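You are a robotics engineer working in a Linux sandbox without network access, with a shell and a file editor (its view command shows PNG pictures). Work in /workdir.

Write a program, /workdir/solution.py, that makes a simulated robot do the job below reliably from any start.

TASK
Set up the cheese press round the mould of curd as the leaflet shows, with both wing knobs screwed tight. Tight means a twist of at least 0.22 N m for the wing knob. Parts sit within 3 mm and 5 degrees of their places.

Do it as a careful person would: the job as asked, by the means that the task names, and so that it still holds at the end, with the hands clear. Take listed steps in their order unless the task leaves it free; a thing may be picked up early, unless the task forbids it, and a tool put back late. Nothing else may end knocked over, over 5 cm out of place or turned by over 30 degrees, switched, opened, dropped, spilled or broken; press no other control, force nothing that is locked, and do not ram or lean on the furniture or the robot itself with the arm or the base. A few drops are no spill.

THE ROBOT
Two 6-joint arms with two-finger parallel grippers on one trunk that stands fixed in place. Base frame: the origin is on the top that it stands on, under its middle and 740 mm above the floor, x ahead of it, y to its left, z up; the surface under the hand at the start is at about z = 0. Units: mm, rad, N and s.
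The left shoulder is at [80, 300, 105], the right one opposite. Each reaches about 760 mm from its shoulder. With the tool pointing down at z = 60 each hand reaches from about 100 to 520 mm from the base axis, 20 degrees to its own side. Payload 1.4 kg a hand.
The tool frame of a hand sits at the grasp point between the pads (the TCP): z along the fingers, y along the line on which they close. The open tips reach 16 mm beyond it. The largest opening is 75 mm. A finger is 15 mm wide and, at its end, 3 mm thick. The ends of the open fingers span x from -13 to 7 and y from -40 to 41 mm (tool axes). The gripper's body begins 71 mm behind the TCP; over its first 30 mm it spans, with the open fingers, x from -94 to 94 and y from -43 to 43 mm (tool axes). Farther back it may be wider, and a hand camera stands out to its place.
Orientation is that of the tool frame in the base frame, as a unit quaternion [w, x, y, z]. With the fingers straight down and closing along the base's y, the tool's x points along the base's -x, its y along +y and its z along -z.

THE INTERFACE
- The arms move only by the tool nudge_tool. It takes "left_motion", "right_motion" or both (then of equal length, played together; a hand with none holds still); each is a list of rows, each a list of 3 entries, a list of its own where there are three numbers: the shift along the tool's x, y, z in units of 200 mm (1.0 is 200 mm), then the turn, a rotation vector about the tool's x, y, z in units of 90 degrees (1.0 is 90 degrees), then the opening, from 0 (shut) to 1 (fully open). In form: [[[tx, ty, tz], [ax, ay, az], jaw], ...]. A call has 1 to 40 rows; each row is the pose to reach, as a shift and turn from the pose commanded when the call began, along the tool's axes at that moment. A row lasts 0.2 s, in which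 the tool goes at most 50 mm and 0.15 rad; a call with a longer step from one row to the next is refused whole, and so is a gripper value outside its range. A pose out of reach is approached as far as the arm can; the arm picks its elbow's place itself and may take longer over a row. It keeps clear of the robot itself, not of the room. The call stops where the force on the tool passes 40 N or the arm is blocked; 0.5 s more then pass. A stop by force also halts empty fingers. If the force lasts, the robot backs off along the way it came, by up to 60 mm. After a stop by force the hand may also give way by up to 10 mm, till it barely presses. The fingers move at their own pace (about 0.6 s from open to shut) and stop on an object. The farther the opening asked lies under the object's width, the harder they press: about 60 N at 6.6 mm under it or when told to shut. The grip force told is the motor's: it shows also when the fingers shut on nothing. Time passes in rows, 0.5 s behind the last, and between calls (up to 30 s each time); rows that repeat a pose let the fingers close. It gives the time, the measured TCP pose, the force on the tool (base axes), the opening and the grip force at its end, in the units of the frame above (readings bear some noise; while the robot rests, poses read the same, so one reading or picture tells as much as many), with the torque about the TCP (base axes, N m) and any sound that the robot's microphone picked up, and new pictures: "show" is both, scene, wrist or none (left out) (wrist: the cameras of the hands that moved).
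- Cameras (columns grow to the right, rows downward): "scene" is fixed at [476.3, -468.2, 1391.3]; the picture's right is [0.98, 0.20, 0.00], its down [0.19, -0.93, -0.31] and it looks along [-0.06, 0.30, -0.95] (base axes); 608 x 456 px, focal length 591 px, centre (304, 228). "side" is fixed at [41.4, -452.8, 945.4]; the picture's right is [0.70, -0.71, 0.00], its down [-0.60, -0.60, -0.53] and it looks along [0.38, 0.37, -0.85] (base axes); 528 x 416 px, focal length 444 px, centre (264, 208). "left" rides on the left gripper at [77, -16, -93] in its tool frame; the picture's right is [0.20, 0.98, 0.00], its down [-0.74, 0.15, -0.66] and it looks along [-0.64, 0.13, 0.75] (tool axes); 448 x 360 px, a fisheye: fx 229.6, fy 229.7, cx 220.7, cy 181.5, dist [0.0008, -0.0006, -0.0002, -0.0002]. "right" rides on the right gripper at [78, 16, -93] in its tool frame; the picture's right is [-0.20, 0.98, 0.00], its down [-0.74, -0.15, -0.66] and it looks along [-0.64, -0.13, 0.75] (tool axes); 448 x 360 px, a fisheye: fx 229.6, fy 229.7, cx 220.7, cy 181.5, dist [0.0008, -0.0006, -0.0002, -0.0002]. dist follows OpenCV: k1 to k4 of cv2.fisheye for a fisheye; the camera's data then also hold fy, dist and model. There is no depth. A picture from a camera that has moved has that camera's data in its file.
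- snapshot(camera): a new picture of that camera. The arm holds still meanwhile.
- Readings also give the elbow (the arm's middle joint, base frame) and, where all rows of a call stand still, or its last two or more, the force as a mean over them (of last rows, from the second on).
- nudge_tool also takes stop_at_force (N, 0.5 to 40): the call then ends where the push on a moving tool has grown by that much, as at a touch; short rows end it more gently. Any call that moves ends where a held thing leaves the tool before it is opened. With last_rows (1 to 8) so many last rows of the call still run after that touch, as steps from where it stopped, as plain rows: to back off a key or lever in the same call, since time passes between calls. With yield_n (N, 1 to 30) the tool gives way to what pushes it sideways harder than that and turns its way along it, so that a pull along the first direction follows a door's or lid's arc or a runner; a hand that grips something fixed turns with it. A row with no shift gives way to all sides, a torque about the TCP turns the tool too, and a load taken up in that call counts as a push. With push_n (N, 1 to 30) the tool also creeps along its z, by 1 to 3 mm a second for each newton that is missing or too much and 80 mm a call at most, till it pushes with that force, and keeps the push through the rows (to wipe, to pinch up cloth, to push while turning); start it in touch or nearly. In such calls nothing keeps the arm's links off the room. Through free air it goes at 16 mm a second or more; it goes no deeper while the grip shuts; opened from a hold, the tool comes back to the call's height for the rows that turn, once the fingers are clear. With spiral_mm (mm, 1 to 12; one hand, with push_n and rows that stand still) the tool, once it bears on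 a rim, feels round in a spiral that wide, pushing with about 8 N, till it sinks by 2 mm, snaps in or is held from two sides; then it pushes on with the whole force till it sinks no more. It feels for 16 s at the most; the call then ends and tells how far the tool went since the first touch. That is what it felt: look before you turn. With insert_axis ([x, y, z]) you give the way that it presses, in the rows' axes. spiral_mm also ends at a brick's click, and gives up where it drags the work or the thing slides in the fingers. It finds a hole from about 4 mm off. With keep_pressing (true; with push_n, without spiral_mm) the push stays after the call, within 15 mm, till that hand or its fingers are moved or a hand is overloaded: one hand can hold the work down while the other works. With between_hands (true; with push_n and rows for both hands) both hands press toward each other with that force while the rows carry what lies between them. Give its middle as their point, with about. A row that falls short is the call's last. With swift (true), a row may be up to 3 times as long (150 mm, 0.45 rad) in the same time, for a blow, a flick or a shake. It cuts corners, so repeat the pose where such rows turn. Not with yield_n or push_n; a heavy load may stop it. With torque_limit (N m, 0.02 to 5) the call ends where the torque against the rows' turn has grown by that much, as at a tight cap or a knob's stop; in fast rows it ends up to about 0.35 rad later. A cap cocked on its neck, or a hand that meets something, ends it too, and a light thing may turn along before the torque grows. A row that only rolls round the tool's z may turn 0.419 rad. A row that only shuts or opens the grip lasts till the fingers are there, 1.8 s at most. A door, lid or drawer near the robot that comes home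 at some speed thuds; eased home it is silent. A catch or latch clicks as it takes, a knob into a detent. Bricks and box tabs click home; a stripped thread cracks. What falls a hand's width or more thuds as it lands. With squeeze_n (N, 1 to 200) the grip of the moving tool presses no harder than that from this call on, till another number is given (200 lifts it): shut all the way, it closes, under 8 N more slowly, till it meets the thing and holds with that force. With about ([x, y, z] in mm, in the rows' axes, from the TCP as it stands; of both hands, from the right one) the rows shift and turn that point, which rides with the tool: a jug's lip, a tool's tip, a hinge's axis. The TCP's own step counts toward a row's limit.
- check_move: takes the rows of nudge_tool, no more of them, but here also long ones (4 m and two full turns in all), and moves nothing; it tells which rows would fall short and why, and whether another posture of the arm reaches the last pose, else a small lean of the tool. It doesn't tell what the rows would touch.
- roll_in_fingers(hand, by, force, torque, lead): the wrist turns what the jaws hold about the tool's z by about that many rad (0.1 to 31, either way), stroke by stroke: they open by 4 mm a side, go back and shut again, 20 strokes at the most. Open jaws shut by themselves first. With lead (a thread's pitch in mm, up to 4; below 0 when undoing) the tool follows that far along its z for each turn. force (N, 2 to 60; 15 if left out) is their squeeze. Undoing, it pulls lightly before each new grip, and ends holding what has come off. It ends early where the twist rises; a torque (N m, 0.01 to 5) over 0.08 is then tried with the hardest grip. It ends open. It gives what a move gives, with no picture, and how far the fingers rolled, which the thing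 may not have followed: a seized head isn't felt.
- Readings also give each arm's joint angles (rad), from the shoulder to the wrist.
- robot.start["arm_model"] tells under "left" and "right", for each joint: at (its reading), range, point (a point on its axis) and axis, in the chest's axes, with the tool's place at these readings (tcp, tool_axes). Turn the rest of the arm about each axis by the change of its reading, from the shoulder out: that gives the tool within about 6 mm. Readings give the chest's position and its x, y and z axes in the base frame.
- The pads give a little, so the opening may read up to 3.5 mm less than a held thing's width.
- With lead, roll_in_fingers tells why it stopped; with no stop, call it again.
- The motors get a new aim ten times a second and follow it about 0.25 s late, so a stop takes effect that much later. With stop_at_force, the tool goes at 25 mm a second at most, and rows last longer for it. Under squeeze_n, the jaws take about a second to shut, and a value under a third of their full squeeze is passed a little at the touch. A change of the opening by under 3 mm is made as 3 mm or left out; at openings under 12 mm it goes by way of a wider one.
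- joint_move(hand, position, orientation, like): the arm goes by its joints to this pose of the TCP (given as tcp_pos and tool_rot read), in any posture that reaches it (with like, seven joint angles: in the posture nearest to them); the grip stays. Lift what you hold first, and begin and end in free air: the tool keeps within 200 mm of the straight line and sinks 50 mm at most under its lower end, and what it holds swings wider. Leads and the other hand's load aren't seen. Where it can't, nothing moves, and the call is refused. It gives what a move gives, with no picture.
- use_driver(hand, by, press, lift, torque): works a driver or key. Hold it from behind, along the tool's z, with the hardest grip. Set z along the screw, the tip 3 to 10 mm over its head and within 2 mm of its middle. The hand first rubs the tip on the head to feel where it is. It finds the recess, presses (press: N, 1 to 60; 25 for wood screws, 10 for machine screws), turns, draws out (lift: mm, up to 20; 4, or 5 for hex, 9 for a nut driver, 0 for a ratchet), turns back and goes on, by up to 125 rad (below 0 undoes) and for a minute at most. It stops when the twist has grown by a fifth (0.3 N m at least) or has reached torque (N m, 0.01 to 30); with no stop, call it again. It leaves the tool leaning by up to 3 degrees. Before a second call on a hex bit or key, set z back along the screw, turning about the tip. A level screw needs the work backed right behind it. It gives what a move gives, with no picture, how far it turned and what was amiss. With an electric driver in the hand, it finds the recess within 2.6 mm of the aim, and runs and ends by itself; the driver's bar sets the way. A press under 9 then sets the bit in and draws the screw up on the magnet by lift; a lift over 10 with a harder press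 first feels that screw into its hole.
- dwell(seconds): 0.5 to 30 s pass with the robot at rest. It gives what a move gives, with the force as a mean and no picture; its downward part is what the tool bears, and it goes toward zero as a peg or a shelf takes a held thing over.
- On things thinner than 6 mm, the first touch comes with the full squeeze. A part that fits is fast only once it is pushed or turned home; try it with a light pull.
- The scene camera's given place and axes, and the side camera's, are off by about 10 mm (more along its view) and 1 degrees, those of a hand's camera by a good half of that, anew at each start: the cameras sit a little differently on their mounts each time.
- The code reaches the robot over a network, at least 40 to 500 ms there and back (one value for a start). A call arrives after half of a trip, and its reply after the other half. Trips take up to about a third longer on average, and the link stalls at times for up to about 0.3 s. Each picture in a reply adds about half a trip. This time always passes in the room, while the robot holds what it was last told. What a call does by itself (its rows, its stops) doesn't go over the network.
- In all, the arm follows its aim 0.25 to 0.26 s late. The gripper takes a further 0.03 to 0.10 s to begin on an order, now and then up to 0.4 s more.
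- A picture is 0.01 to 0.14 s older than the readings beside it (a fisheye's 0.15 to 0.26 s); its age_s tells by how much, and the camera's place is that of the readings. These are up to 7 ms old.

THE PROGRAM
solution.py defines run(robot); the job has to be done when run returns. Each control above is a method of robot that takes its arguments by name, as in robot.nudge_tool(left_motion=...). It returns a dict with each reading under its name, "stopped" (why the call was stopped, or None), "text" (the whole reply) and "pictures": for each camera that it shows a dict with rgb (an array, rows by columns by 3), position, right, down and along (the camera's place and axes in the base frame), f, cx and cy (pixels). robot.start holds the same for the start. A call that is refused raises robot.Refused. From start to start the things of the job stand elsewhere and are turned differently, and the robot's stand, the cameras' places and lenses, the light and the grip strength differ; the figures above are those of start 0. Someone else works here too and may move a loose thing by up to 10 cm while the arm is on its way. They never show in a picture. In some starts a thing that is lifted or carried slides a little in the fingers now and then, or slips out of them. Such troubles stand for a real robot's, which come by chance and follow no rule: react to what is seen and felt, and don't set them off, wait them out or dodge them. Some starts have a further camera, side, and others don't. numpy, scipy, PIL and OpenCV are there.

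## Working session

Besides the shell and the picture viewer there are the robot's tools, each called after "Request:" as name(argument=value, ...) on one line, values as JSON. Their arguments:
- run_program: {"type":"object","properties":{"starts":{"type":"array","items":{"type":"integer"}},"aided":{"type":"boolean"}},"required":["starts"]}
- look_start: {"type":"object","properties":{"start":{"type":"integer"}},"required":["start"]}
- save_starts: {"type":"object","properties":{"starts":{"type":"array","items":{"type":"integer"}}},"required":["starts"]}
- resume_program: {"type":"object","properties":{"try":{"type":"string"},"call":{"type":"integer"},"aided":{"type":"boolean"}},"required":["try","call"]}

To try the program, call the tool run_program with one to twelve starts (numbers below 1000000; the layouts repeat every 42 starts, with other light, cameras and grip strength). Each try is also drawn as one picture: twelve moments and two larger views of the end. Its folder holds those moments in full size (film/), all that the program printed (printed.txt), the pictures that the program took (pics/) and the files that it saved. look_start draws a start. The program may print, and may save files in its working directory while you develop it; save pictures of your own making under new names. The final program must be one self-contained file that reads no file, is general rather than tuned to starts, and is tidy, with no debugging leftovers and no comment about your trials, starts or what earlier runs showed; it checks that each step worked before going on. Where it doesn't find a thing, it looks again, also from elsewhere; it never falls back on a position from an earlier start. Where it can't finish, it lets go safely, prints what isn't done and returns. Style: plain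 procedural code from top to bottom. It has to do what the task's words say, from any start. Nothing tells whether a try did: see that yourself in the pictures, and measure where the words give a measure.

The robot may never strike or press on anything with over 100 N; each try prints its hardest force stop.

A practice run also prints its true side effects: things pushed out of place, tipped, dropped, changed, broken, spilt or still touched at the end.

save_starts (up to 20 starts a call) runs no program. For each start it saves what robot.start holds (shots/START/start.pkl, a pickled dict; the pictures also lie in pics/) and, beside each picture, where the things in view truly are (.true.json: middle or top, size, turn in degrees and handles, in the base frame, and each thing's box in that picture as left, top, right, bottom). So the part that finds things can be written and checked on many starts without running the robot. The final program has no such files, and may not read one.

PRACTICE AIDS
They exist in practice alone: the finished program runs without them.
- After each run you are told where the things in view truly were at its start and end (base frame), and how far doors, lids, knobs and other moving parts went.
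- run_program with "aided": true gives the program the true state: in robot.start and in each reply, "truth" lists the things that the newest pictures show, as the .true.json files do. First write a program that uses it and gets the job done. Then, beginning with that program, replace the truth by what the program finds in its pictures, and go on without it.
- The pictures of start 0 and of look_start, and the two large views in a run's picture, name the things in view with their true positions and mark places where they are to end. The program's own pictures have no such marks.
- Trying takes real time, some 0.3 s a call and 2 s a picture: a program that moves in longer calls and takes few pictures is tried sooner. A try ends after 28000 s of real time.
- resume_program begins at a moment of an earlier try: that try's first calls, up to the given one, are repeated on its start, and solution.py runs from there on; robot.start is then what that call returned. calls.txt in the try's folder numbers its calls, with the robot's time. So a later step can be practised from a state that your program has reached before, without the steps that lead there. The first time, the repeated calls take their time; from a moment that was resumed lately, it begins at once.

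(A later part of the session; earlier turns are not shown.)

```bash
cd /workdir && wc -l src/*.py && cat src/j_steps.py
```

```text
   172 src/a_math.py
   100 src/b_shapes.py
    57 src/c_models.py
   325 src/d_vision.py
   195 src/e_hand.py
   231 src/f_motion.py
   248 src/g_rest.py
   325 src/h_look.py
   203 src/i_grasp.py
   397 src/j_steps.py
   320 src/k_knobs.py
     4 src/x_dev.py
   144 src/y_run.py
   125 src/z_dev.py
  2846 total


# ---------------------------------------------------------------- taking a part

def level_off(name, eye):
    """Takes a part that is seen to lie nearly flat on the top or on its stand to lie exactly so."""
    T, kind = world(name), kind_of(name)
    if angle_between(T[:3, 2], UP) < 2.5 * DEG:
        T[:3, :3] = turn_onto(T[:3, 2], UP) @ T[:3, :3]
    elif kind.endswith("bar"):
        return
    misses = np.array(LEVELS.get(kind, (0,))) - apply(T, MODELS[kind].corners)[:, 2].min()
    miss, ray = misses[np.abs(misses).argmin()], middle_of(name) - eye
    if abs(miss) < 3.5:
        rest_at(name, shift(*ray * miss / min(ray[2], -0.5 * norm(ray))) @ T, 1.5)
        may_lean(name)


def grip_part(name, plan):
    """Brings the open fingers round a part, guided by the hand's camera, and shuts them on it."""
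    hand, grip, arm = plan.hand, plan.grasp, arms[plan.hand]
    if not np.isfinite(plan.cost):
        raise Setback(f"there is no way to take the {name}")
    park(OTHER[hand])
    kind, parent = kind_of(name), frames[name].parent
    rest_at(name, world(name) @ plan.symmetry, 3, parent, 2.5 if kind in LEVELS else 0.3, (2 if parent else 0.2) * DEG)
    may_lean(name)
    expected = world(name)

    def tool(back):
        return unrolled(kind, world(name)) @ grip.T @ shift(0, 0, -back)

    standoffs = np.array([shift(0, 0, up) @ tool(back) for back, up in ((85, 25), (80, 0), (60, 0))])
    qs = joints_for(hand, standoffs)
    good = joint_room(qs) > 0.05
    good[good] = clearance(hand, qs[good], hand_balls(hand, 75)) > 15
    travel(hand, standoffs[np.r_[good[:-1], True].argmax()], max(opening_for(grip.width), 50))
    sight(hand, name)
    if way_length(expected, world(name)) > 40:
        raise Setback(f"the {name} has moved")
    level_off(name, world(hand + " camera")[:3, 3])
    glide(hand, tool(28), 20, jaws=opening_for(grip.width) / 75)
    sight(hand, name)
    glide(hand, tool(12), 8)
    settle(hand, tool(12), 1.5, tries=2)
    glide(hand, tool(0), 6)
    settle(hand, tool(0), 1.0, tries=2)
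    set_jaws(hand, 0)
    if arm.gap > grip.width + 3:
        set_jaws(hand, opening_for(grip.width))
        glide(hand, shift(0, 0, 2.5) @ world(hand), 2)
        set_jaws(hand, 0)
    note("closed", name, round(arm.gap, 1), (inv(grip.T) @ inv(world(name)) @ world(hand))[:3, 3])  #D
    if abs(arm.gap - grip.width + 1) > 4:
        let_go(hand, opening_for(grip.width))
        shaken(name, 6)
        raise Setback(f"the fingers didn't close on the {name}")
    grasped = inv(world(name)) @ world(hand)
    across, play = grip.T[:3, 1], 4 * DEG * (kind == "knob" or 0.1 < abs(grip.T[2, 1]) < 0.9)
    if not play:
        grasped[:3, :3] = turn_onto(grasped[:3, 1], across) @ grasped[:3, :3]
    grasped[:3, 3] -= across * (across @ (grasped[:3, 3] - grip.T[:3, 3]))
    put(name, world(hand) @ inv(grasped), (0.8, 0.8, play, play), hand, kind)
    slid(name, 1.5)
    arm.held, arm.weight, arm.held_gap, arm.width = name, WEIGHT[kind], arm.gap, grip.width


def holds(hand):
    arm = arms[hand]
    return arm.gap > max(0.95 * arm.held_gap - 2.5, 0.5)


def check_hold(hand):
    if not holds(hand):
        raise Setback(f"the {arms[hand].held} has slipped out")


def lift(hand, height):
    glide(hand, shift(0, 0, height) @ world(hand), 8)
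    check_hold(hand)


def let_go(hand, opening, parent=None):
    """Opens the fingers and draws them back."""
    arm, name = arms[hand], arms[hand].held
    if name:
        rest_at(name, world(name), 1.5, parent, 1.5, 1 * DEG)
        arm.held = None
        drive(hand, [arm.q], learn=False)
    set_jaws(hand, opening)
    glide(hand, stand_off(hand, world(hand), [(45, 0), (32, 0), (28, 10), (15, 20), (0, 22), (12, 0)]), 14)


# ---------------------------------------------------------------- putting a part in its seat

def seat_pose(seat, way, height=None):
    """The part's pose over its seat, upright and turned the given way, with its foot at that height."""
    guide = world(seat.guide)
    place = apply(guide, np.array([seat.x, 0, seat.guide_z]))
    return pose(rz(heading(guide[:3, 0])), (*place[:2], seat.height() if height is None else height)) @ way


def make_seat(kind, guide, guide_z, support, support_z, x=0.0, drops=(0,)):
    """A seat: the part goes in at the height `guide_z` of its guide and comes to rest at `support_z` on its support."""
    ways, costs = turns(2 if kind in ("dish", "wooden_bar", "metal_bar") else 24), 0.0
    if kind == "dish":
        outward = -(world(guide) @ ways)[:, 0, 1]
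        costs = np.where(outward > 0.5, np.inf, 0)
    leans = dict(washer=(0, 6, 12, 17), spring=(0, 3)).get(kind, (0,))
    return Record(guide=guide, guide_z=guide_z, x=x, drops=drops,
                  ways=np.array([way @ pose(ry(-lean * DEG)) for lean in leans for way in ways]),
                  way_costs=np.concatenate([costs + np.full(len(ways), 0.12 * lean) for lean in leans]),
                  entry=lambda: world(guide)[2, 3] + guide_z, height=lambda: world(support)[2, 3] + support_z)


def second_eye(hand, mouths, poses):
    """Brings the other hand's camera to see the mouths of a seat from the side. Returns the cameras to go by."""
    targets = [mouth + [x, y, 6] for mouth in mouths for x, y in ((-16, 0), (16, 0), (0, -16), (0, 16))]
    across = mouths.mean(0) - world(hand + " camera")[:3, 3]
    return [OTHER[hand], hand] if go_and_see(OTHER[hand], targets, 200, 0.5, across, poses) else [hand]


def lower_into(hand, name, seat, enter):
    """Brings the held part over its seat, lines it up by sight, and lowers it into the mouth. Returns the tool's pose for
    each height of the part, the height over the seat at which the part is to be let go, and the cameras that watch it."""
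    arm, kind = arms[hand], frames[name].kind
    slid(name, 1.0)
    look(hand, name)
    cost, way, drop = (v[0] for v in place_costs(hand, name, seat, inv(frames[name].T)[None], [arm.width], True))
    note("place", name, "cost", round(cost, 2), "drop", drop)  #D
    if not np.isfinite(cost):
        raise Setback(f"the {name} can't be put in as it is held")

    def tool(height):
        return seat_pose(seat, seat.ways[way], height) @ inv(frames[name].T)

    def holes():
        return apply(frames[name].T, np.array([[-ROD_X, 0, 0], [ROD_X, 0, 0]]) if kind.endswith("bar") else np.zeros((1, 3)))

    travel(hand, tool(seat.entry() + 20))
    check_hold(hand)
    slid(name, 2.0)
    look(hand, name)
    cameras = [hand]
    for attempt in range(4):
        if attempt == (0 if kind in ("knob", "pin") else 1):
            cameras = second_eye(hand, apply(tool(seat.entry()), holes()), [tool(seat.entry()), tool(seat.height() + drop)])
        glide(hand, tool(seat.entry() + 10), 8)
        for _ in range(4):
            seen = [look(camera, name, seat.guide).get(seat.guide, SEEN) for camera in cameras]
            if max(seen) < 0.6 * SEEN:
                raise Setback("the press isn't where it was")
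            off = settle(hand, tool(seat.entry() + 6), 2.5, holes(), tries=0)
            settle(hand, tool(seat.entry() + 6), 0.6, holes())
            note("lined up", round(off, 1), (apply(world(hand), holes()) - apply(tool(seat.entry()), holes())).round(1).tolist()); dev_rel(name)  #D
            if off < 2.5:
                break
        check_hold(hand)
        if enter(hand, name, tool, holes(), seat):
            return tool, drop, cameras
        glide(hand, tool(seat.entry() + 12), 6)
        slid(name, 2.0)
        shaken("base", 1.5)
        lose_posture(hand)
    raise Setback(f"the {name} doesn't go in")


def circling(radius):
    """A path, in complex numbers, that spirals out from zero, goes round and comes back."""
    steps = np.arange(20)
    return radius * np.minimum(1, np.minimum(steps + 1, 19 - steps) / 4) * np.exp(1j * steps * np.pi / 4)


def feel_in(hand, name, tool, holes, seat, radii=(2.0, 3.5, 5.0, 6.5)):
    """Lowers the part on to the mouth of its seat and, if it stays there, rubs it round till it sinks in."""
    arm, entry = arms[hand], seat.entry()
    depth = np.clip(entry - seat.height(), 6, 8)

    def sunk():
        note("sunk", (apply(world(hand), holes) - apply(tool(entry), holes)).round(1).tolist(), link.reply[hand + "_contact_force"])  #D
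        return (apply(tool(entry), holes) - apply(world(hand), holes))[:, 2]

    glide(hand, tool(entry + 2), 3)
    settle(hand, tool(entry + 2), 0.6, holes, tries=2)
    glide(hand, tool(entry - depth), 2.5, learn=False)
    depths = first = sunk()
    for radius in (*radii, None):
        if depths.min() > 0.55 * depth or (depths - first).min() > 4.5:
            return True
        sway, press = circling(radius or 0), give(hand, arm.q, -1.5 * UP, holes[depths.argmin()])
        if np.ptp(depths) > 4.5:
            pivot = apply(world(hand), holes[depths.argmax()])
            level = shift(*(pivot - apply(tool(entry - 3), holes[depths.argmax()]))[:2], 0) @ tool(entry - 3)
            path = [about(pivot, 0.6 * off.imag / ROD_X) @ level for off in sway]
        else:
            path = [shift(off.real, off.imag, 0) @ tool(entry - 3) for off in sway]
        if radius:
            drive(hand, joints_for(hand, np.array(path)), press, learn=False)
            depths = sunk()
    return False


def slide_down(hand, name, tool, goal):
    """Lowers a part along its guide, giving way sideways. Where it sticks, it is eased up and rocked on down."""
    def level(height, rock=0.0):
        ideal, now = tool(height) @ frames[name].T, world(name)
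        turn = rz(rotvec(now[:3, :3] @ ideal[:3, :3].T)[2])
        return pose(turn @ ideal[:3, :3] @ ry(rock), (*now[:2, 3], height)) @ inv(frames[name].T)

    stuck = 0
    while world(name)[2, 3] > goal + 4 and stuck < 5:
        height = world(name)[2, 3]
        aim = max(goal, height - 14)
        glide(hand, level(aim), 5, learn=False)
        note("down", round(world(name)[2, 3] - aim, 1), "lean", round(angle_between(world(name)[:3, 2], (tool(0) @ frames[name].T)[:3, 2]) / DEG, 1), link.reply[hand + "_contact_force"])  #D
        if world(name)[2, 3] > max(aim + 0.55 * (height - aim), goal + 4):
            stuck += 1
            slid(name, 1.5)
            look(hand, name)
            height = world(name)[2, 3] + 3
            glide(hand, level(height), 3, learn=False)
            rocking = [level(max(goal, height - 1.3 * k), 2 * DEG * np.sin(k * np.pi / 2)) for k in range(1, 13)]
            drive(hand, joints_for(hand, np.array(rocking)), learn=False)
    return level


def true_up(hand, name, seat, tool, height, cameras):
    """Where its seat leaves a part some play, brings it by sight to the press's middle, upright and rightly turned."""
    marks = np.array(dict(dish=[(-60, 0, 0), (60, 0, 0)], pin=[(0, 0, 0), (0, 0, 76)]).get(name, [(0, 0, 0)]), float)
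    for _ in range(4 if len(marks) > 1 else 1):
        slid(name, 0.7)
        for camera in cameras:
            look(camera, name, seat.guide)
            if name == "dish":
                aim_spout(link.view, 12)
        inward = (apply(world("base"), height * UP) - seat_pose(seat, np.eye(4))[:3, 3])[:2] * (name != "pin")
        goal = shift(*inward * min(1, 1.5 / (norm(inward) + 1e-6)), 0) @ tool(height)
        note("true up", (apply(world(name), marks) - apply(goal @ frames[name].T, marks)).round(1).tolist())  #D
        if settle(hand, goal, 0.8, apply(frames[name].T, marks), tries=0) < 0.8:
            break
        settle(hand, goal, 0.5, apply(frames[name].T, marks))


def see_seated(cameras, name, seat):
    """Looks how a part has come to rest, be it in its seat or caught on the way down."""
    middle, bar = world(name)[:3, 3], name.endswith("bar")
    guesses = [shift(*middle + up * UP) @ pose(rot(world(name)[:3, 1] * lean * DEG)) @ shift(*-middle)
               for up in np.arange(0, seat.entry() - middle[2] + 5, 4) for lean in ((0, -3, 3, -6, 6) if bar else (0,))]
    seen = [look(cameras[-1], name, guesses=np.array(guesses or [np.eye(4)]))[name]]
    seen += [look(camera, name).get(name, 0) for camera in cameras[:-1]]
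    note("placed", name, "seen", np.array(seen), (inv(world("base")) @ world(name))[:3, 3], "high", round(world(name)[2, 3] - seat.height(), 1), "lean", round(angle_between(world(name)[:3, 2], UP) / DEG, 1))  #D
    return max(seen) >= SEEN


def set_home(hand, name, seat, tool, drop, cameras):
    """Slides the held part from the mouth of its seat on down, lets it go, and tells whether it is then seen there."""
    arm = arms[hand]
    level = slide_down(hand, name, tool, seat.height() + drop + 2)
    if seat.guide_z < ROD_TOP:
        true_up(hand, name, seat, tool, seat.height() + drop + 2, cameras)
    arm.weight *= 0.5
    glide(hand, level(seat.height() + drop - 2 * (drop == 0)), 2, learn=False)
    note("seated", (world(hand) - tool(seat.height()))[:3, 3], link.reply[hand + "_contact_force"])  #D
    yaw = heading((world(name) @ inv(seat_pose(seat, np.eye(4))))[:3, 0])
    let_go(hand, opening_for(arm.width) - 6, "base")
    rest_at(name, seat_pose(seat, pose(rz(yaw))), 1.5, "base", 1.5, (3 if name == "pin" else 1) * DEG)
    shaken("base", 1.0)
    return see_seated(cameras, name, seat)


def on_guide(name, seat):
    """Whether a part is in the mouth of its seat, or lower down in it."""
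    if frames[name].kind is None:
        return False
    off = world(name)[:3, 3] - seat_pose(seat, np.eye(4))[:3, 3]
    return norm(off[:2]) < 7 and -12 < off[2] < max(seat.entry() - seat.height() - 2, 3.5) and world(name)[2, 2] > 0.96


def misfit(name, seat):
    """How far a part is from its place, as a share of what is good enough to leave."""
    T, ideal = world(name), seat_pose(seat, np.eye(4))
    sideways = norm((apply(T, HEIGHT[kind_of(name)] / 2 * UP) - ideal[:3, 3])[:2]) * (seat.guide_z < ROD_TOP)
    turn = abs(wrap(heading(T[:3, 0]) - heading(ideal[:3, 0]), np.pi)) * (name == "dish")
    note("misfit", round(sideways, 1), round(T[2, 3] - ideal[2, 3], 1), round(angle_between(T[:3, 2], UP) / DEG, 1), round(turn / DEG, 1))  #D
    return max(sideways / 2.3, (T[2, 3] - ideal[2, 3]) / 2.8, angle_between(T[:3, 2], UP) / (3.2 * DEG), turn / (2.6 * DEG))


def see_from_side(name, seat):
    """Looks at a part in the press once more, square to the last line of sight."""
    hand = go_to_see([middle_of(name) + HEIGHT[kind_of(name)] / 2 * UP], 170, 0.6, middle_of(name) - world(link.view.camera)[:3, 3])
    shaken(name, 0.5)
    if hand and not see_seated([hand], name, seat):
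        forget(name)
        raise Setback(f"the {name} isn't seen in its seat")


def adjust(name, seat):
    """Grips a part that sits badly, eases it up and sets it home again."""
    plan = plan_grasp(name)
    hand = plan.hand
    grip_part(name, plan)
    lift(hand, 3)
    turn = heading(world(name)[:3, 0]) - heading(world(seat.guide)[:3, 0])
    way = pose(rz(turn if kind_of(name) in ROUND else turn - wrap(turn, np.pi)))

    def tool(height):
        return seat_pose(seat, way, height) @ inv(frames[name].T)

    drop = min(seat.drops, key=lambda drop: strain(hand, tool(seat.height() + drop)[None, None], np.array([plan.grasp.width]), -6, [name], bold=True)[0] + 0.05 * drop)
    cameras = second_eye(hand, seat_pose(seat, way, seat.entry())[None, :3, 3], [world(hand)]) if name == "pin" else [hand]
    return set_home(hand, name, seat, tool, drop, cameras)


def make_sure(name, seat, seen):
    """Checks that a part sits well, looking again where in doubt, and corrects it if it doesn't."""
    for attempt in range(4):
        if name == "dish":
            see_spout()
        elif not seen or misfit(name, seat) > 1 or (name == "pin" and misfit(name, seat) > 0.6):
            see_from_side(name, seat)
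        if misfit(name, seat) < 1 + 0.1 * attempt:
            return rest_at(name, pose(rz(heading(world(name)[:3, 0])), (*world(name)[:2, 3], seat.height())), 0.6, "base")
        if attempt == 3 or not on_guide(name, seat):
            break
        seen = adjust(name, seat)
    raise Setback(f"the {name} doesn't sit well")


# ---------------------------------------------------------------- fetching a part, and setting it aside

def set_down(hand, name, where, drop=0):
    def tool(up):
        return shift(0, 0, drop + up) @ where @ inv(frames[name].T)

    look(hand, name)
    travel(hand, tool(30))
    check_hold(hand)
    look(hand, name)
    glide(hand, tool(6), 8)
    settle(hand, tool(5), 1.5, tries=1)
    glide(hand, tool(-1), 3, learn=False)
    let_go(hand, opening_for(arms[hand].width))
    rest_at(name, where, 4)


def put_aside(hand):
    """Sets the held part down at the handiest free spot."""
    name = arms[hand].held
    for drop, batch in itertools.product((0, 4, 8, 14, 22), stopovers(name)):
        places = np.concatenate([where @ SYMMETRY[kind_of(name)] for where in batch])
        at = shift(0, 0, drop) @ places @ inv(frames[name].T)
        costs = strain(hand, np.stack([at, at @ shift(0, 0, -22), shift(0, 0, 30) @ at], 1), np.full(len(at), arms[hand].width), 0, [name], bold=True)
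        if costs.min() < 12:
            return set_down(hand, name, places[costs.argmin()], drop)
    raise Setback(f"there is no room to set the {name} down")


def shove(name, plan):
    """Pushes a part out into the open with the shut fingers, and finds it again."""
    hand, expected = plan.hand, middle_of(name)
    park(OTHER[hand])
    set_jaws(hand, 0)
    travel(hand, shift(0, 0, 40) @ plan.tool)
    sight(hand, name)
    start = shift(*(middle_of(name) - expected)[:2], 0) @ plan.tool
    for up in (18, 0):
        glide(hand, shift(0, 0, up) @ start, 6)
        settle(hand, shift(0, 0, up) @ start, 1.5, tries=2)
    glide(hand, shift(*60 * plan.way) @ start, 6, learn=False)
    glide(hand, shift(*55 * plan.way + 40 * UP) @ start, 8)
    rest_at(name, shift(*48 * plan.way) @ world(name), 10)
    travel(hand, PARKED[hand])
    set_jaws(hand, 75)
    frames[name].witnesses.clear()
    find([name])
    if name not in things():
        raise Setback(f"the {name} isn't found")


def fetch(name, seat):
    """Takes a part with a grasp that suits its seat, if need be after setting it down elsewhere; returns the hand."""
    if name == "dish":
        see_spout()
    for _ in range(6):
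        plan = plan_transfer(name, seat)
        push = plan_shove(name) if plan.pick_cost > 6 else None
        if push and push.cost < 1.5 * plan.pick_cost:
            note("shove", name, push.hand, round(push.cost, 1), round(plan.pick_cost, 1), push.way, push.tool[:3, 2:].T)  #D
            shove(name, push)
            continue
        note("plan", name, plan.hand, "cost", round(plan.cost, 2), "tilt", round(np.degrees(np.arccos(-plan.grasp.T[2, 2]))), plan.grasp.T[:3, 3], None if plan.spot is None else plan.spot[:3, 2:].T)  #D
        grip_part(name, plan)
        lift(plan.hand, LIFT.get(kind_of(name), 30))
        if plan.spot is None:
            return plan.hand
        set_down(plan.hand, name, plan.spot)
    raise Setback(f"no grasp of the {name} suits its seat")
```

```bash
cd /workdir && cat src/a_math.py src/b_shapes.py src/c_models.py
```

```text
"""Sets up the cheese press: dish, mould, follower, block, wooden bar, springs, metal bar, washers, knobs and pin.

Every part has a small solid model. One Kalman filter holds the poses of the parts, the cameras and both hands, and is
corrected by fitting the models' edges to the pictures. The same models serve to choose grasps and collision-free paths.
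Lengths are in mm and angles in rad.
"""
import itertools
from types import SimpleNamespace as Record

import cv2
import numpy as np
from scipy.ndimage import maximum_filter1d, minimum_filter1d
from scipy.spatial import ConvexHull
from scipy.spatial.transform import Rotation
from scipy.special import expit

cv2.setNumThreads(1)
DEG = np.pi / 180
UP = np.array([0.0, 0.0, 1.0])


# ---------------------------------------------------------------- poses

def rot(vector):
    return cv2.Rodrigues(np.asarray(vector, float))[0]


def rotvec(R):
    return Rotation.from_matrix(R).as_rotvec()


def rx(angle):
    return rot([angle, 0, 0])


def ry(angle):
    return rot([0, angle, 0])


def rz(angle):
    return rot([0, 0, angle])


def pose(R=None, p=(0, 0, 0)):
    T = np.eye(4)
    if R is not None:
        T[:3, :3] = R
    T[:3, 3] = p
    return T


def shift(x, y, z):
    return pose(p=(x, y, z))


def about(place, angle):
    """The motion that turns things round the upright through a place."""
    return shift(*place) @ pose(rz(angle)) @ shift(*-place)


def turns(count):
    """So many even turns round the z axis."""
    return np.array([pose(rz(2 * np.pi * k / count)) for k in range(count)])


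def inv(T):
    return pose(T[:3, :3].T, -T[:3, :3].T @ T[:3, 3])


def apply(T, points):
    return points @ T[:3, :3].T + T[:3, 3]


def norm(vectors):
    return np.sqrt((np.asarray(vectors) ** 2).sum(-1))


def unit(vectors):
    vectors = np.asarray(vectors, float)
    return vectors / np.maximum(norm(vectors), 1e-9)[..., None]


def wrap(angle, period=2 * np.pi):
    return (angle + period / 2) % period - period / 2


def heading(vector):
    return np.arctan2(vector[1], vector[0])


def angle_between(a, b):
    return np.arccos(np.clip(unit(a) @ unit(b), -1, 1))


def turn_onto(a, b):
    """The smallest rotation that takes direction a to direction b."""
    return rot(unit(np.cross(a, b)) * angle_between(a, b))


def blend(A, B, t):
    return pose(A[:3, :3] @ rot(t * rotvec(A[:3, :3].T @ B[:3, :3])), A[:3, 3] + t * (B[:3, 3] - A[:3, 3]))


# ---------------------------------------------------------------- arm kinematics

SIDE = {"left": 1.0, "right": -1.0}
OTHER = {"left": "right", "right": "left"}
JOINT_LOW = np.array([-2.583, -1.535, 0.035, -1.535, 0.035, -2.059])
JOINT_HIGH = np.array([3.019, 2.059, 3.054, 1.535, 3.106, 2.059])
UPPER_ARM, FOREARM, FOREARM_BEND, WRIST = 264.0, np.hypot(245.0, 60.0), np.arctan2(60.0, 245.0), 74.0
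WRIST_TO_TCP = np.array([44.0, 0.0, 166.4])
DOWN = np.diag([-1.0, 1.0, -1.0])


def arm_foot(hand):
    return np.array([60.0, 300.0 * SIDE[hand], 0.0])


def arm_points(hand, q):
    """Shoulder, elbow, first and second wrist joint, and the tool pose, for joint angles of shape (..., 6)."""
    s, q = SIDE[hand], np.moveaxis(np.asarray(q, float), -1, 0)[..., None]
    out = np.cos(q[0]) * [1, 0, 0] - s * np.sin(q[0]) * [0, 1, 0]
    side = np.cross(UP, out)
    pitch, lean, roll = q[1] + q[2] + q[3], s * (q[4] - np.pi / 2), s * q[5]
    along = [out * np.sin(a) + UP * np.cos(a) for a in (q[1], q[1] + q[2] - FOREARM_BEND, pitch)]
    shoulder = arm_foot(hand) + 20 * out + 105 * UP
    elbow = shoulder + UPPER_ARM * along[0]
    knuckle = elbow + FOREARM * along[1]
    wrist = knuckle + WRIST * along[2]
    z = along[2] * np.cos(lean) + side * np.sin(lean)
    x0 = np.cross(side, along[2])
    x = x0 * np.cos(roll) - np.cross(z, x0) * np.sin(roll)
    T = np.zeros(z.shape[:-1] + (4, 4))
    T[..., :3, :3] = np.stack([x, np.cross(z, x), z], -1)
    T[..., :3, 3], T[..., 3, 3] = wrist + T[..., :3, :3] @ WRIST_TO_TCP, 1
    return shoulder, elbow, knuckle, wrist, T


def fk(hand, q):
    return arm_points(hand, q)[-1]


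def ik(hand, T):
    """Joint angles for tool poses of shape (..., 4, 4); NaN where the arm is too short."""
    s, R = SIDE[hand], T[..., :3, :3]
    w = T[..., :3, 3] - R @ WRIST_TO_TCP - arm_foot(hand) - 105 * UP
    yaw = np.arctan2(w[..., 1], w[..., 0])
    c, n = np.cos(yaw)[..., None], np.sin(yaw)[..., None]
    out, side, up = c * R[..., 0, :] + n * R[..., 1, :], c * R[..., 1, :] - n * R[..., 0, :], R[..., 2, :]
    lean = np.arcsin(np.clip(side[..., 2], -1, 1))
    pitch = np.pi - np.arctan2(out[..., 2], -up[..., 2])
    roll = np.arctan2(-side[..., 0], side[..., 1])
    r = np.hypot(w[..., 0], w[..., 1]) - 20 - WRIST * np.sin(pitch)
    z = w[..., 2] - WRIST * np.cos(pitch)
    with np.errstate(invalid="ignore"):
        bend = np.arccos((r * r + z * z - UPPER_ARM ** 2 - FOREARM ** 2) / (2 * UPPER_ARM * FOREARM))
    q1 = np.arctan2(r, z) - np.arctan2(FOREARM * np.sin(bend), UPPER_ARM + FOREARM * np.cos(bend))
    q2 = bend + FOREARM_BEND
    return np.stack([-s * yaw, q1, q2, pitch - q1 - q2, np.pi / 2 + s * lean, s * roll], -1)


def joint_room(q):
    """How far the nearest joint is from its end; an elbow that is nearly straight or nearly shut counts as an end."""
    elbow = np.minimum(0.5 * (q[..., 2] - FOREARM_BEND - 0.45), 2.72 - q[..., 2])
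    room = np.minimum(np.minimum(q - JOINT_LOW, JOINT_HIGH - q).min(-1), elbow)
    return np.nan_to_num(room, nan=-1.0)


def arm_jacobian(hand, q):
    """Shift and turn of the tool, in its own axes, for each joint."""
    steps = inv(fk(hand, q)) @ fk(hand, q + 1e-4 * np.eye(6))
    return np.vstack([steps[:, :3, 3].T, steps[:, 2, 1], steps[:, 0, 2], steps[:, 1, 0]]) / 1e-4


# ---------------------------------------------------------------- solid models
# A piece is a pair: its solids, and its edges as rows of (point, direction, radius, weight). An edge with a radius is the
# outline of a round wire about that point, and so depends on where the camera is.

EDGE_STEP = 1.5


def edge_rows(points, directions, radius=0.0, weight=1.0):
    n = len(points)
    return np.column_stack([points, unit(np.broadcast_to(directions, (n, 3))), np.broadcast_to(radius, n), np.full(n, weight)])


def line(a, b, radius=(0.0, 0.0), weight=1.0):
    a, b = np.asarray(a, float), np.asarray(b, float)
    n = max(1, int(norm(b - a) / EDGE_STEP))
    t = (np.arange(n) + 0.5) / n
    return edge_rows(a + t[:, None] * (b - a), b - a, radius[0] + t * (radius[1] - radius[0]), weight)


def circle(r, z, x=0.0, y=0.0, radius=0.0, weight=1.0):
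    a = np.linspace(0, 2 * np.pi, max(12, int(2 * np.pi * r / EDGE_STEP)), endpoint=False)
    points = np.column_stack([x + r * np.cos(a), y + r * np.sin(a), np.full(len(a), z)])
    return edge_rows(points, np.column_stack([-np.sin(a), np.cos(a), 0 * a]), radius, weight)


def drawn(*edges):
    return [], list(edges)


def hoop(r, z, thickness, weight=1.0):
    return drawn(circle(r, z, radius=thickness / 2, weight=weight), circle(r, z, radius=-thickness / 2, weight=weight))


def tube(r, z0, z1, bore=0.0, x=0.0, y=0.0, top=None, weights=(1.0, 1.0, 1.0)):
    """An upright cylinder, cone or pipe; the weights are those of its foot, its sides and its top."""
    top = r if top is None else top
    edges = [circle(r, z0, x, y, weight=weights[0]), circle(top, z1, x, y, weight=weights[2])]
    edges += [line((x, y, z0), (x, y, z1), (s * r, s * top), weights[1]) for s in (-1, 1)]
    if bore:
        edges += [circle(bore, z0, x, y, weight=weights[0]), circle(bore + top - r, z1, x, y, weight=weights[2])]
    solid = Record(planes=None, x=x, y=y, r=min(r, top), wide=max(r, top), bore=bore, z0=z0, z1=z1,
                   corners=np.vstack([edges[0][::4, :3], edges[1][::4, :3]]))
    return [solid], edges


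def hull(corners, weight=1.0):
    corners = np.array(corners, float)
    planes = ConvexHull(corners).equations
    planes = planes[np.unique(planes.round(3) + 0.0, axis=0, return_index=True)[1]]
    lies_on, edges = np.abs(corners @ planes[:, :3].T + planes[:, 3]) < 1e-3, []
    for i, j in zip(*np.triu_indices(len(corners), 1)):
        normals = planes[lies_on[i] & lies_on[j], :3]
        if len(normals) > 1 and (normals @ normals.T).min() < 0.97:
            edges.append(line(corners[i], corners[j], weight=weight))
    return [Record(planes=planes, corners=corners)], edges


def box(xs, ys, zs, weight=1.0):
    return hull([(x, y, z) for x in xs for y in ys for z in zs], weight)


def model(*pieces):
    solids = [solid for piece in pieces for solid in piece[0]]
    edges = np.vstack([edge for piece in pieces for edge in piece[1]])
    corners = np.vstack([solid.corners for solid in solids])
    middle = (corners.min(0) + corners.max(0)) / 2
    return Record(solids=solids, edges=edges[edges[:, 7] > 0], corners=corners, middle=middle,
                  radius=norm(corners - middle).max() + 1)


def solid_distance(solid, p):
    """Distance from points to a solid, below zero inside; somewhat too small off a hull's corners."""
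    if solid.planes is not None:
        return (p @ solid.planes[:, :3].T + solid.planes[:, 3]).max(-1)
    r = np.hypot(p[..., 0] - solid.x, p[..., 1] - solid.y)
    radial = np.maximum(r - solid.wide, solid.bore - r) if solid.bore else r - solid.wide
    axial = np.maximum(solid.z0 - p[..., 2], p[..., 2] - solid.z1)
    return np.hypot(np.maximum(radial, 0), np.maximum(axial, 0)) + np.minimum(np.maximum(radial, axial), 0)


def length_inside(solid, eye, points):
    """How far each line of sight from the eye to the points runs inside a solid."""
    ray = points - eye + 1e-7
    if solid.planes is not None:
        rate = ray @ solid.planes[:, :3].T
        t = -(solid.planes[:, :3] @ eye + solid.planes[:, 3]) / (rate + 1e-12)
        enter, leave = np.where(rate < 0, t, 0).max(1), np.where(rate >= 0, t, 1).min(1)
        return np.maximum(np.minimum(leave, 1) - np.maximum(enter, 0), 0) * norm(ray)
    ta, tb = (solid.z0 - eye[2]) / ray[:, 2], (solid.z1 - eye[2]) / ray[:, 2]
    enter, leave = np.maximum(np.minimum(ta, tb), 0), np.minimum(np.maximum(ta, tb), 1)
    off = eye[:2] - (solid.x, solid.y)
    a = (ray[:, :2] ** 2).sum(1)
    nearest = -(ray[:, :2] @ off) / a
    total = 0
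    for r, sign in ((solid.r - 0.3, 1), (solid.bore + 0.3, -1))[:2 if solid.bore else 1]:
        half = np.sqrt(np.maximum(nearest ** 2 - (off @ off - r * r) / a, 0))
        total = total + sign * np.maximum(np.minimum(leave, nearest + half) - np.maximum(enter, nearest - half), 0)
    return total * norm(ray)


# ---------------------------------------------------------------- the parts and the hand
# Each part's frame lies in the middle of its foot, as it stands in the press.

ROD_X, ROD_TOP, PLATE_TOP, RING_TOP = 95.0, 222.4, 30.0, 37.1
DISH_FLOOR, CURD_TOP, FOLLOWER_BOSS = 4.0, 45.0, 36.0
FINGER = np.array([  # z, then the front and back x, then the inner and outer y
    (16, 5.1, -5.4, 0.15, 2.55), (13, 5.0, -8.3, 0.1, 3.15), (0, 5.0, -20, 0.3, 5.2), (-20, 5.2, -38, 1.5, 10.65),
    (-38, 5.15, -55.2, 2.65, 18.5), (-52, 4.7, -91, 3.6, 24.7), (-62, 4, -91, 4.6, 25.1)])
WING = [(6.4, 0.5), (6.4, 23.2), (23.5, 23.2), (23.5, 9.9), (6.8, 0.5)]


def finger(side):
    rings = [[(x, side * y, z) for x in (front, back) for y in (inner, outer)] for z, front, back, inner, outer in FINGER]
    ridges = [line(a, b) for k in range(5) for a, b in list(zip(rings[k], rings[k + 1]))[:4 if k < 4 else 2]]
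    end = [line(rings[0][i], rings[0][j]) for i, j in ((0, 1), (1, 3), (3, 2), (2, 0))]
    return model(drawn(*ridges, *end), *[hull(sum(rings[i:j + 1], []), 0) for i, j in ((0, 2), (2, 3), (3, 4), (4, 6))])


def rod(x):
    return [tube(3.8, PLATE_TOP, ROD_TOP - 1.8, x=x, weights=(0, 1, 0)), tube(3.8, ROD_TOP - 1.8, ROD_TOP, x=x, top=2.6, weights=(0, 1, 1)),
            tube(7, PLATE_TOP, 36.3, x=x, weights=(0.5, 0.5, 0.5))]


def pegs(x):
    return [tube(7.5, 9.7, 20, x=x, y=-28), tube(3.5, 20, 26, x=x, y=-28), tube(3.5, 9.7, 26, x=x, y=28.2)]


def bar(half_width, height, holes):
    """A bar, whose ends and holes count for more than its long edges."""
    shape = model(box((-115, 115), (-half_width, half_width), (0, height)), drawn(*[circle(r, z, x) for x, r in holes for z in (0, height)]))
    shape.edges[:, 7] = np.where(np.abs(shape.edges[:, 3]) > 0.9999, 0.6, 1.8)
    return shape


SPOUT = model(box((-9.7, 9.7), (-76.2, -59), (16.5, 17.7)), *[box((9.7 * s, 10.5 * s), (-76.2, -59), (16.5, 20.1)) for s in (-1, 1)])
MODELS = dict(
    base=model(box((-125, 125), (-75, 75), (6.5, PLATE_TOP), 0.6), hoop(63.9, 34.1, 4.4), *rod(-ROD_X), *rod(ROD_X)),
    dish=model(tube(58.7, 0, 19.8, 55.5, top=60), tube(57.7, 0, DISH_FLOOR, weights=(0, 0, 0)), hoop(48.4, 6.1, 5.7, 0.5), (SPOUT.solids, [])),
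    mould=model(tube(45.4, 0, 72, 41.7), tube(41.7, 0, CURD_TOP, weights=(0, 0, 0.3))),
    follower=model(tube(41.7, 0, 7.5), tube(21.3, 7.5, FOLLOWER_BOSS), tube(6, FOLLOWER_BOSS, 45, weights=(0.5, 0.5, 0.5))),
    block=model(tube(28, 0, 25.6, 7.5)),
    wooden_bar=bar(16, 18.2, [(-ROD_X, 4.8), (ROD_X, 4.8)]),
    metal_bar=bar(14.5, 9.5, [(-ROD_X, 4.7), (0, 5.3), (ROD_X, 4.7)]),
    spring=model(tube(10.5, 0, 38.1, 4.6)),
    washer=model(tube(12.7, 0, 4.8, 5.4)),
    pin=model(tube(5.1, 0, 69), tube(8.7, 69, 85)),
    knob=model(tube(9.2, 0, 13.4, 4.6), *[hull([(s * x, y, z) for x, z in WING for y in (-3.9, 3.9)]) for s in (-1, 1)]),
    board=model(box((-100, 100), (-55, 55), (0, 9.7)), tube(11.8, 9.7, 35, 5.5, 75, 28.2), *pegs(-75), *pegs(-25)),
    rest=model(*[box((x - 6.5, x + 6.5), (-54, 54), (0, 13.5)) for x in (-54, 54)], box((-54, 54), (-8, 8), (0, 5))),
    leaflet=model(hull([(x, y, z) for x in (-210, 210) for y, z in ((-96, 0), (96, 0), (39, 265))])),
    finger_a=finger(1),
    finger_b=finger(-1),
    palm=model(box((-96, 4), (-44, 44), (-82, -62.5), 0), tube(28, -190, -82, x=-44, weights=(0, 0, 0))),
)
HEIGHT = {kind: shape.corners[:, 2].max() for kind, shape in MODELS.items()}
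```

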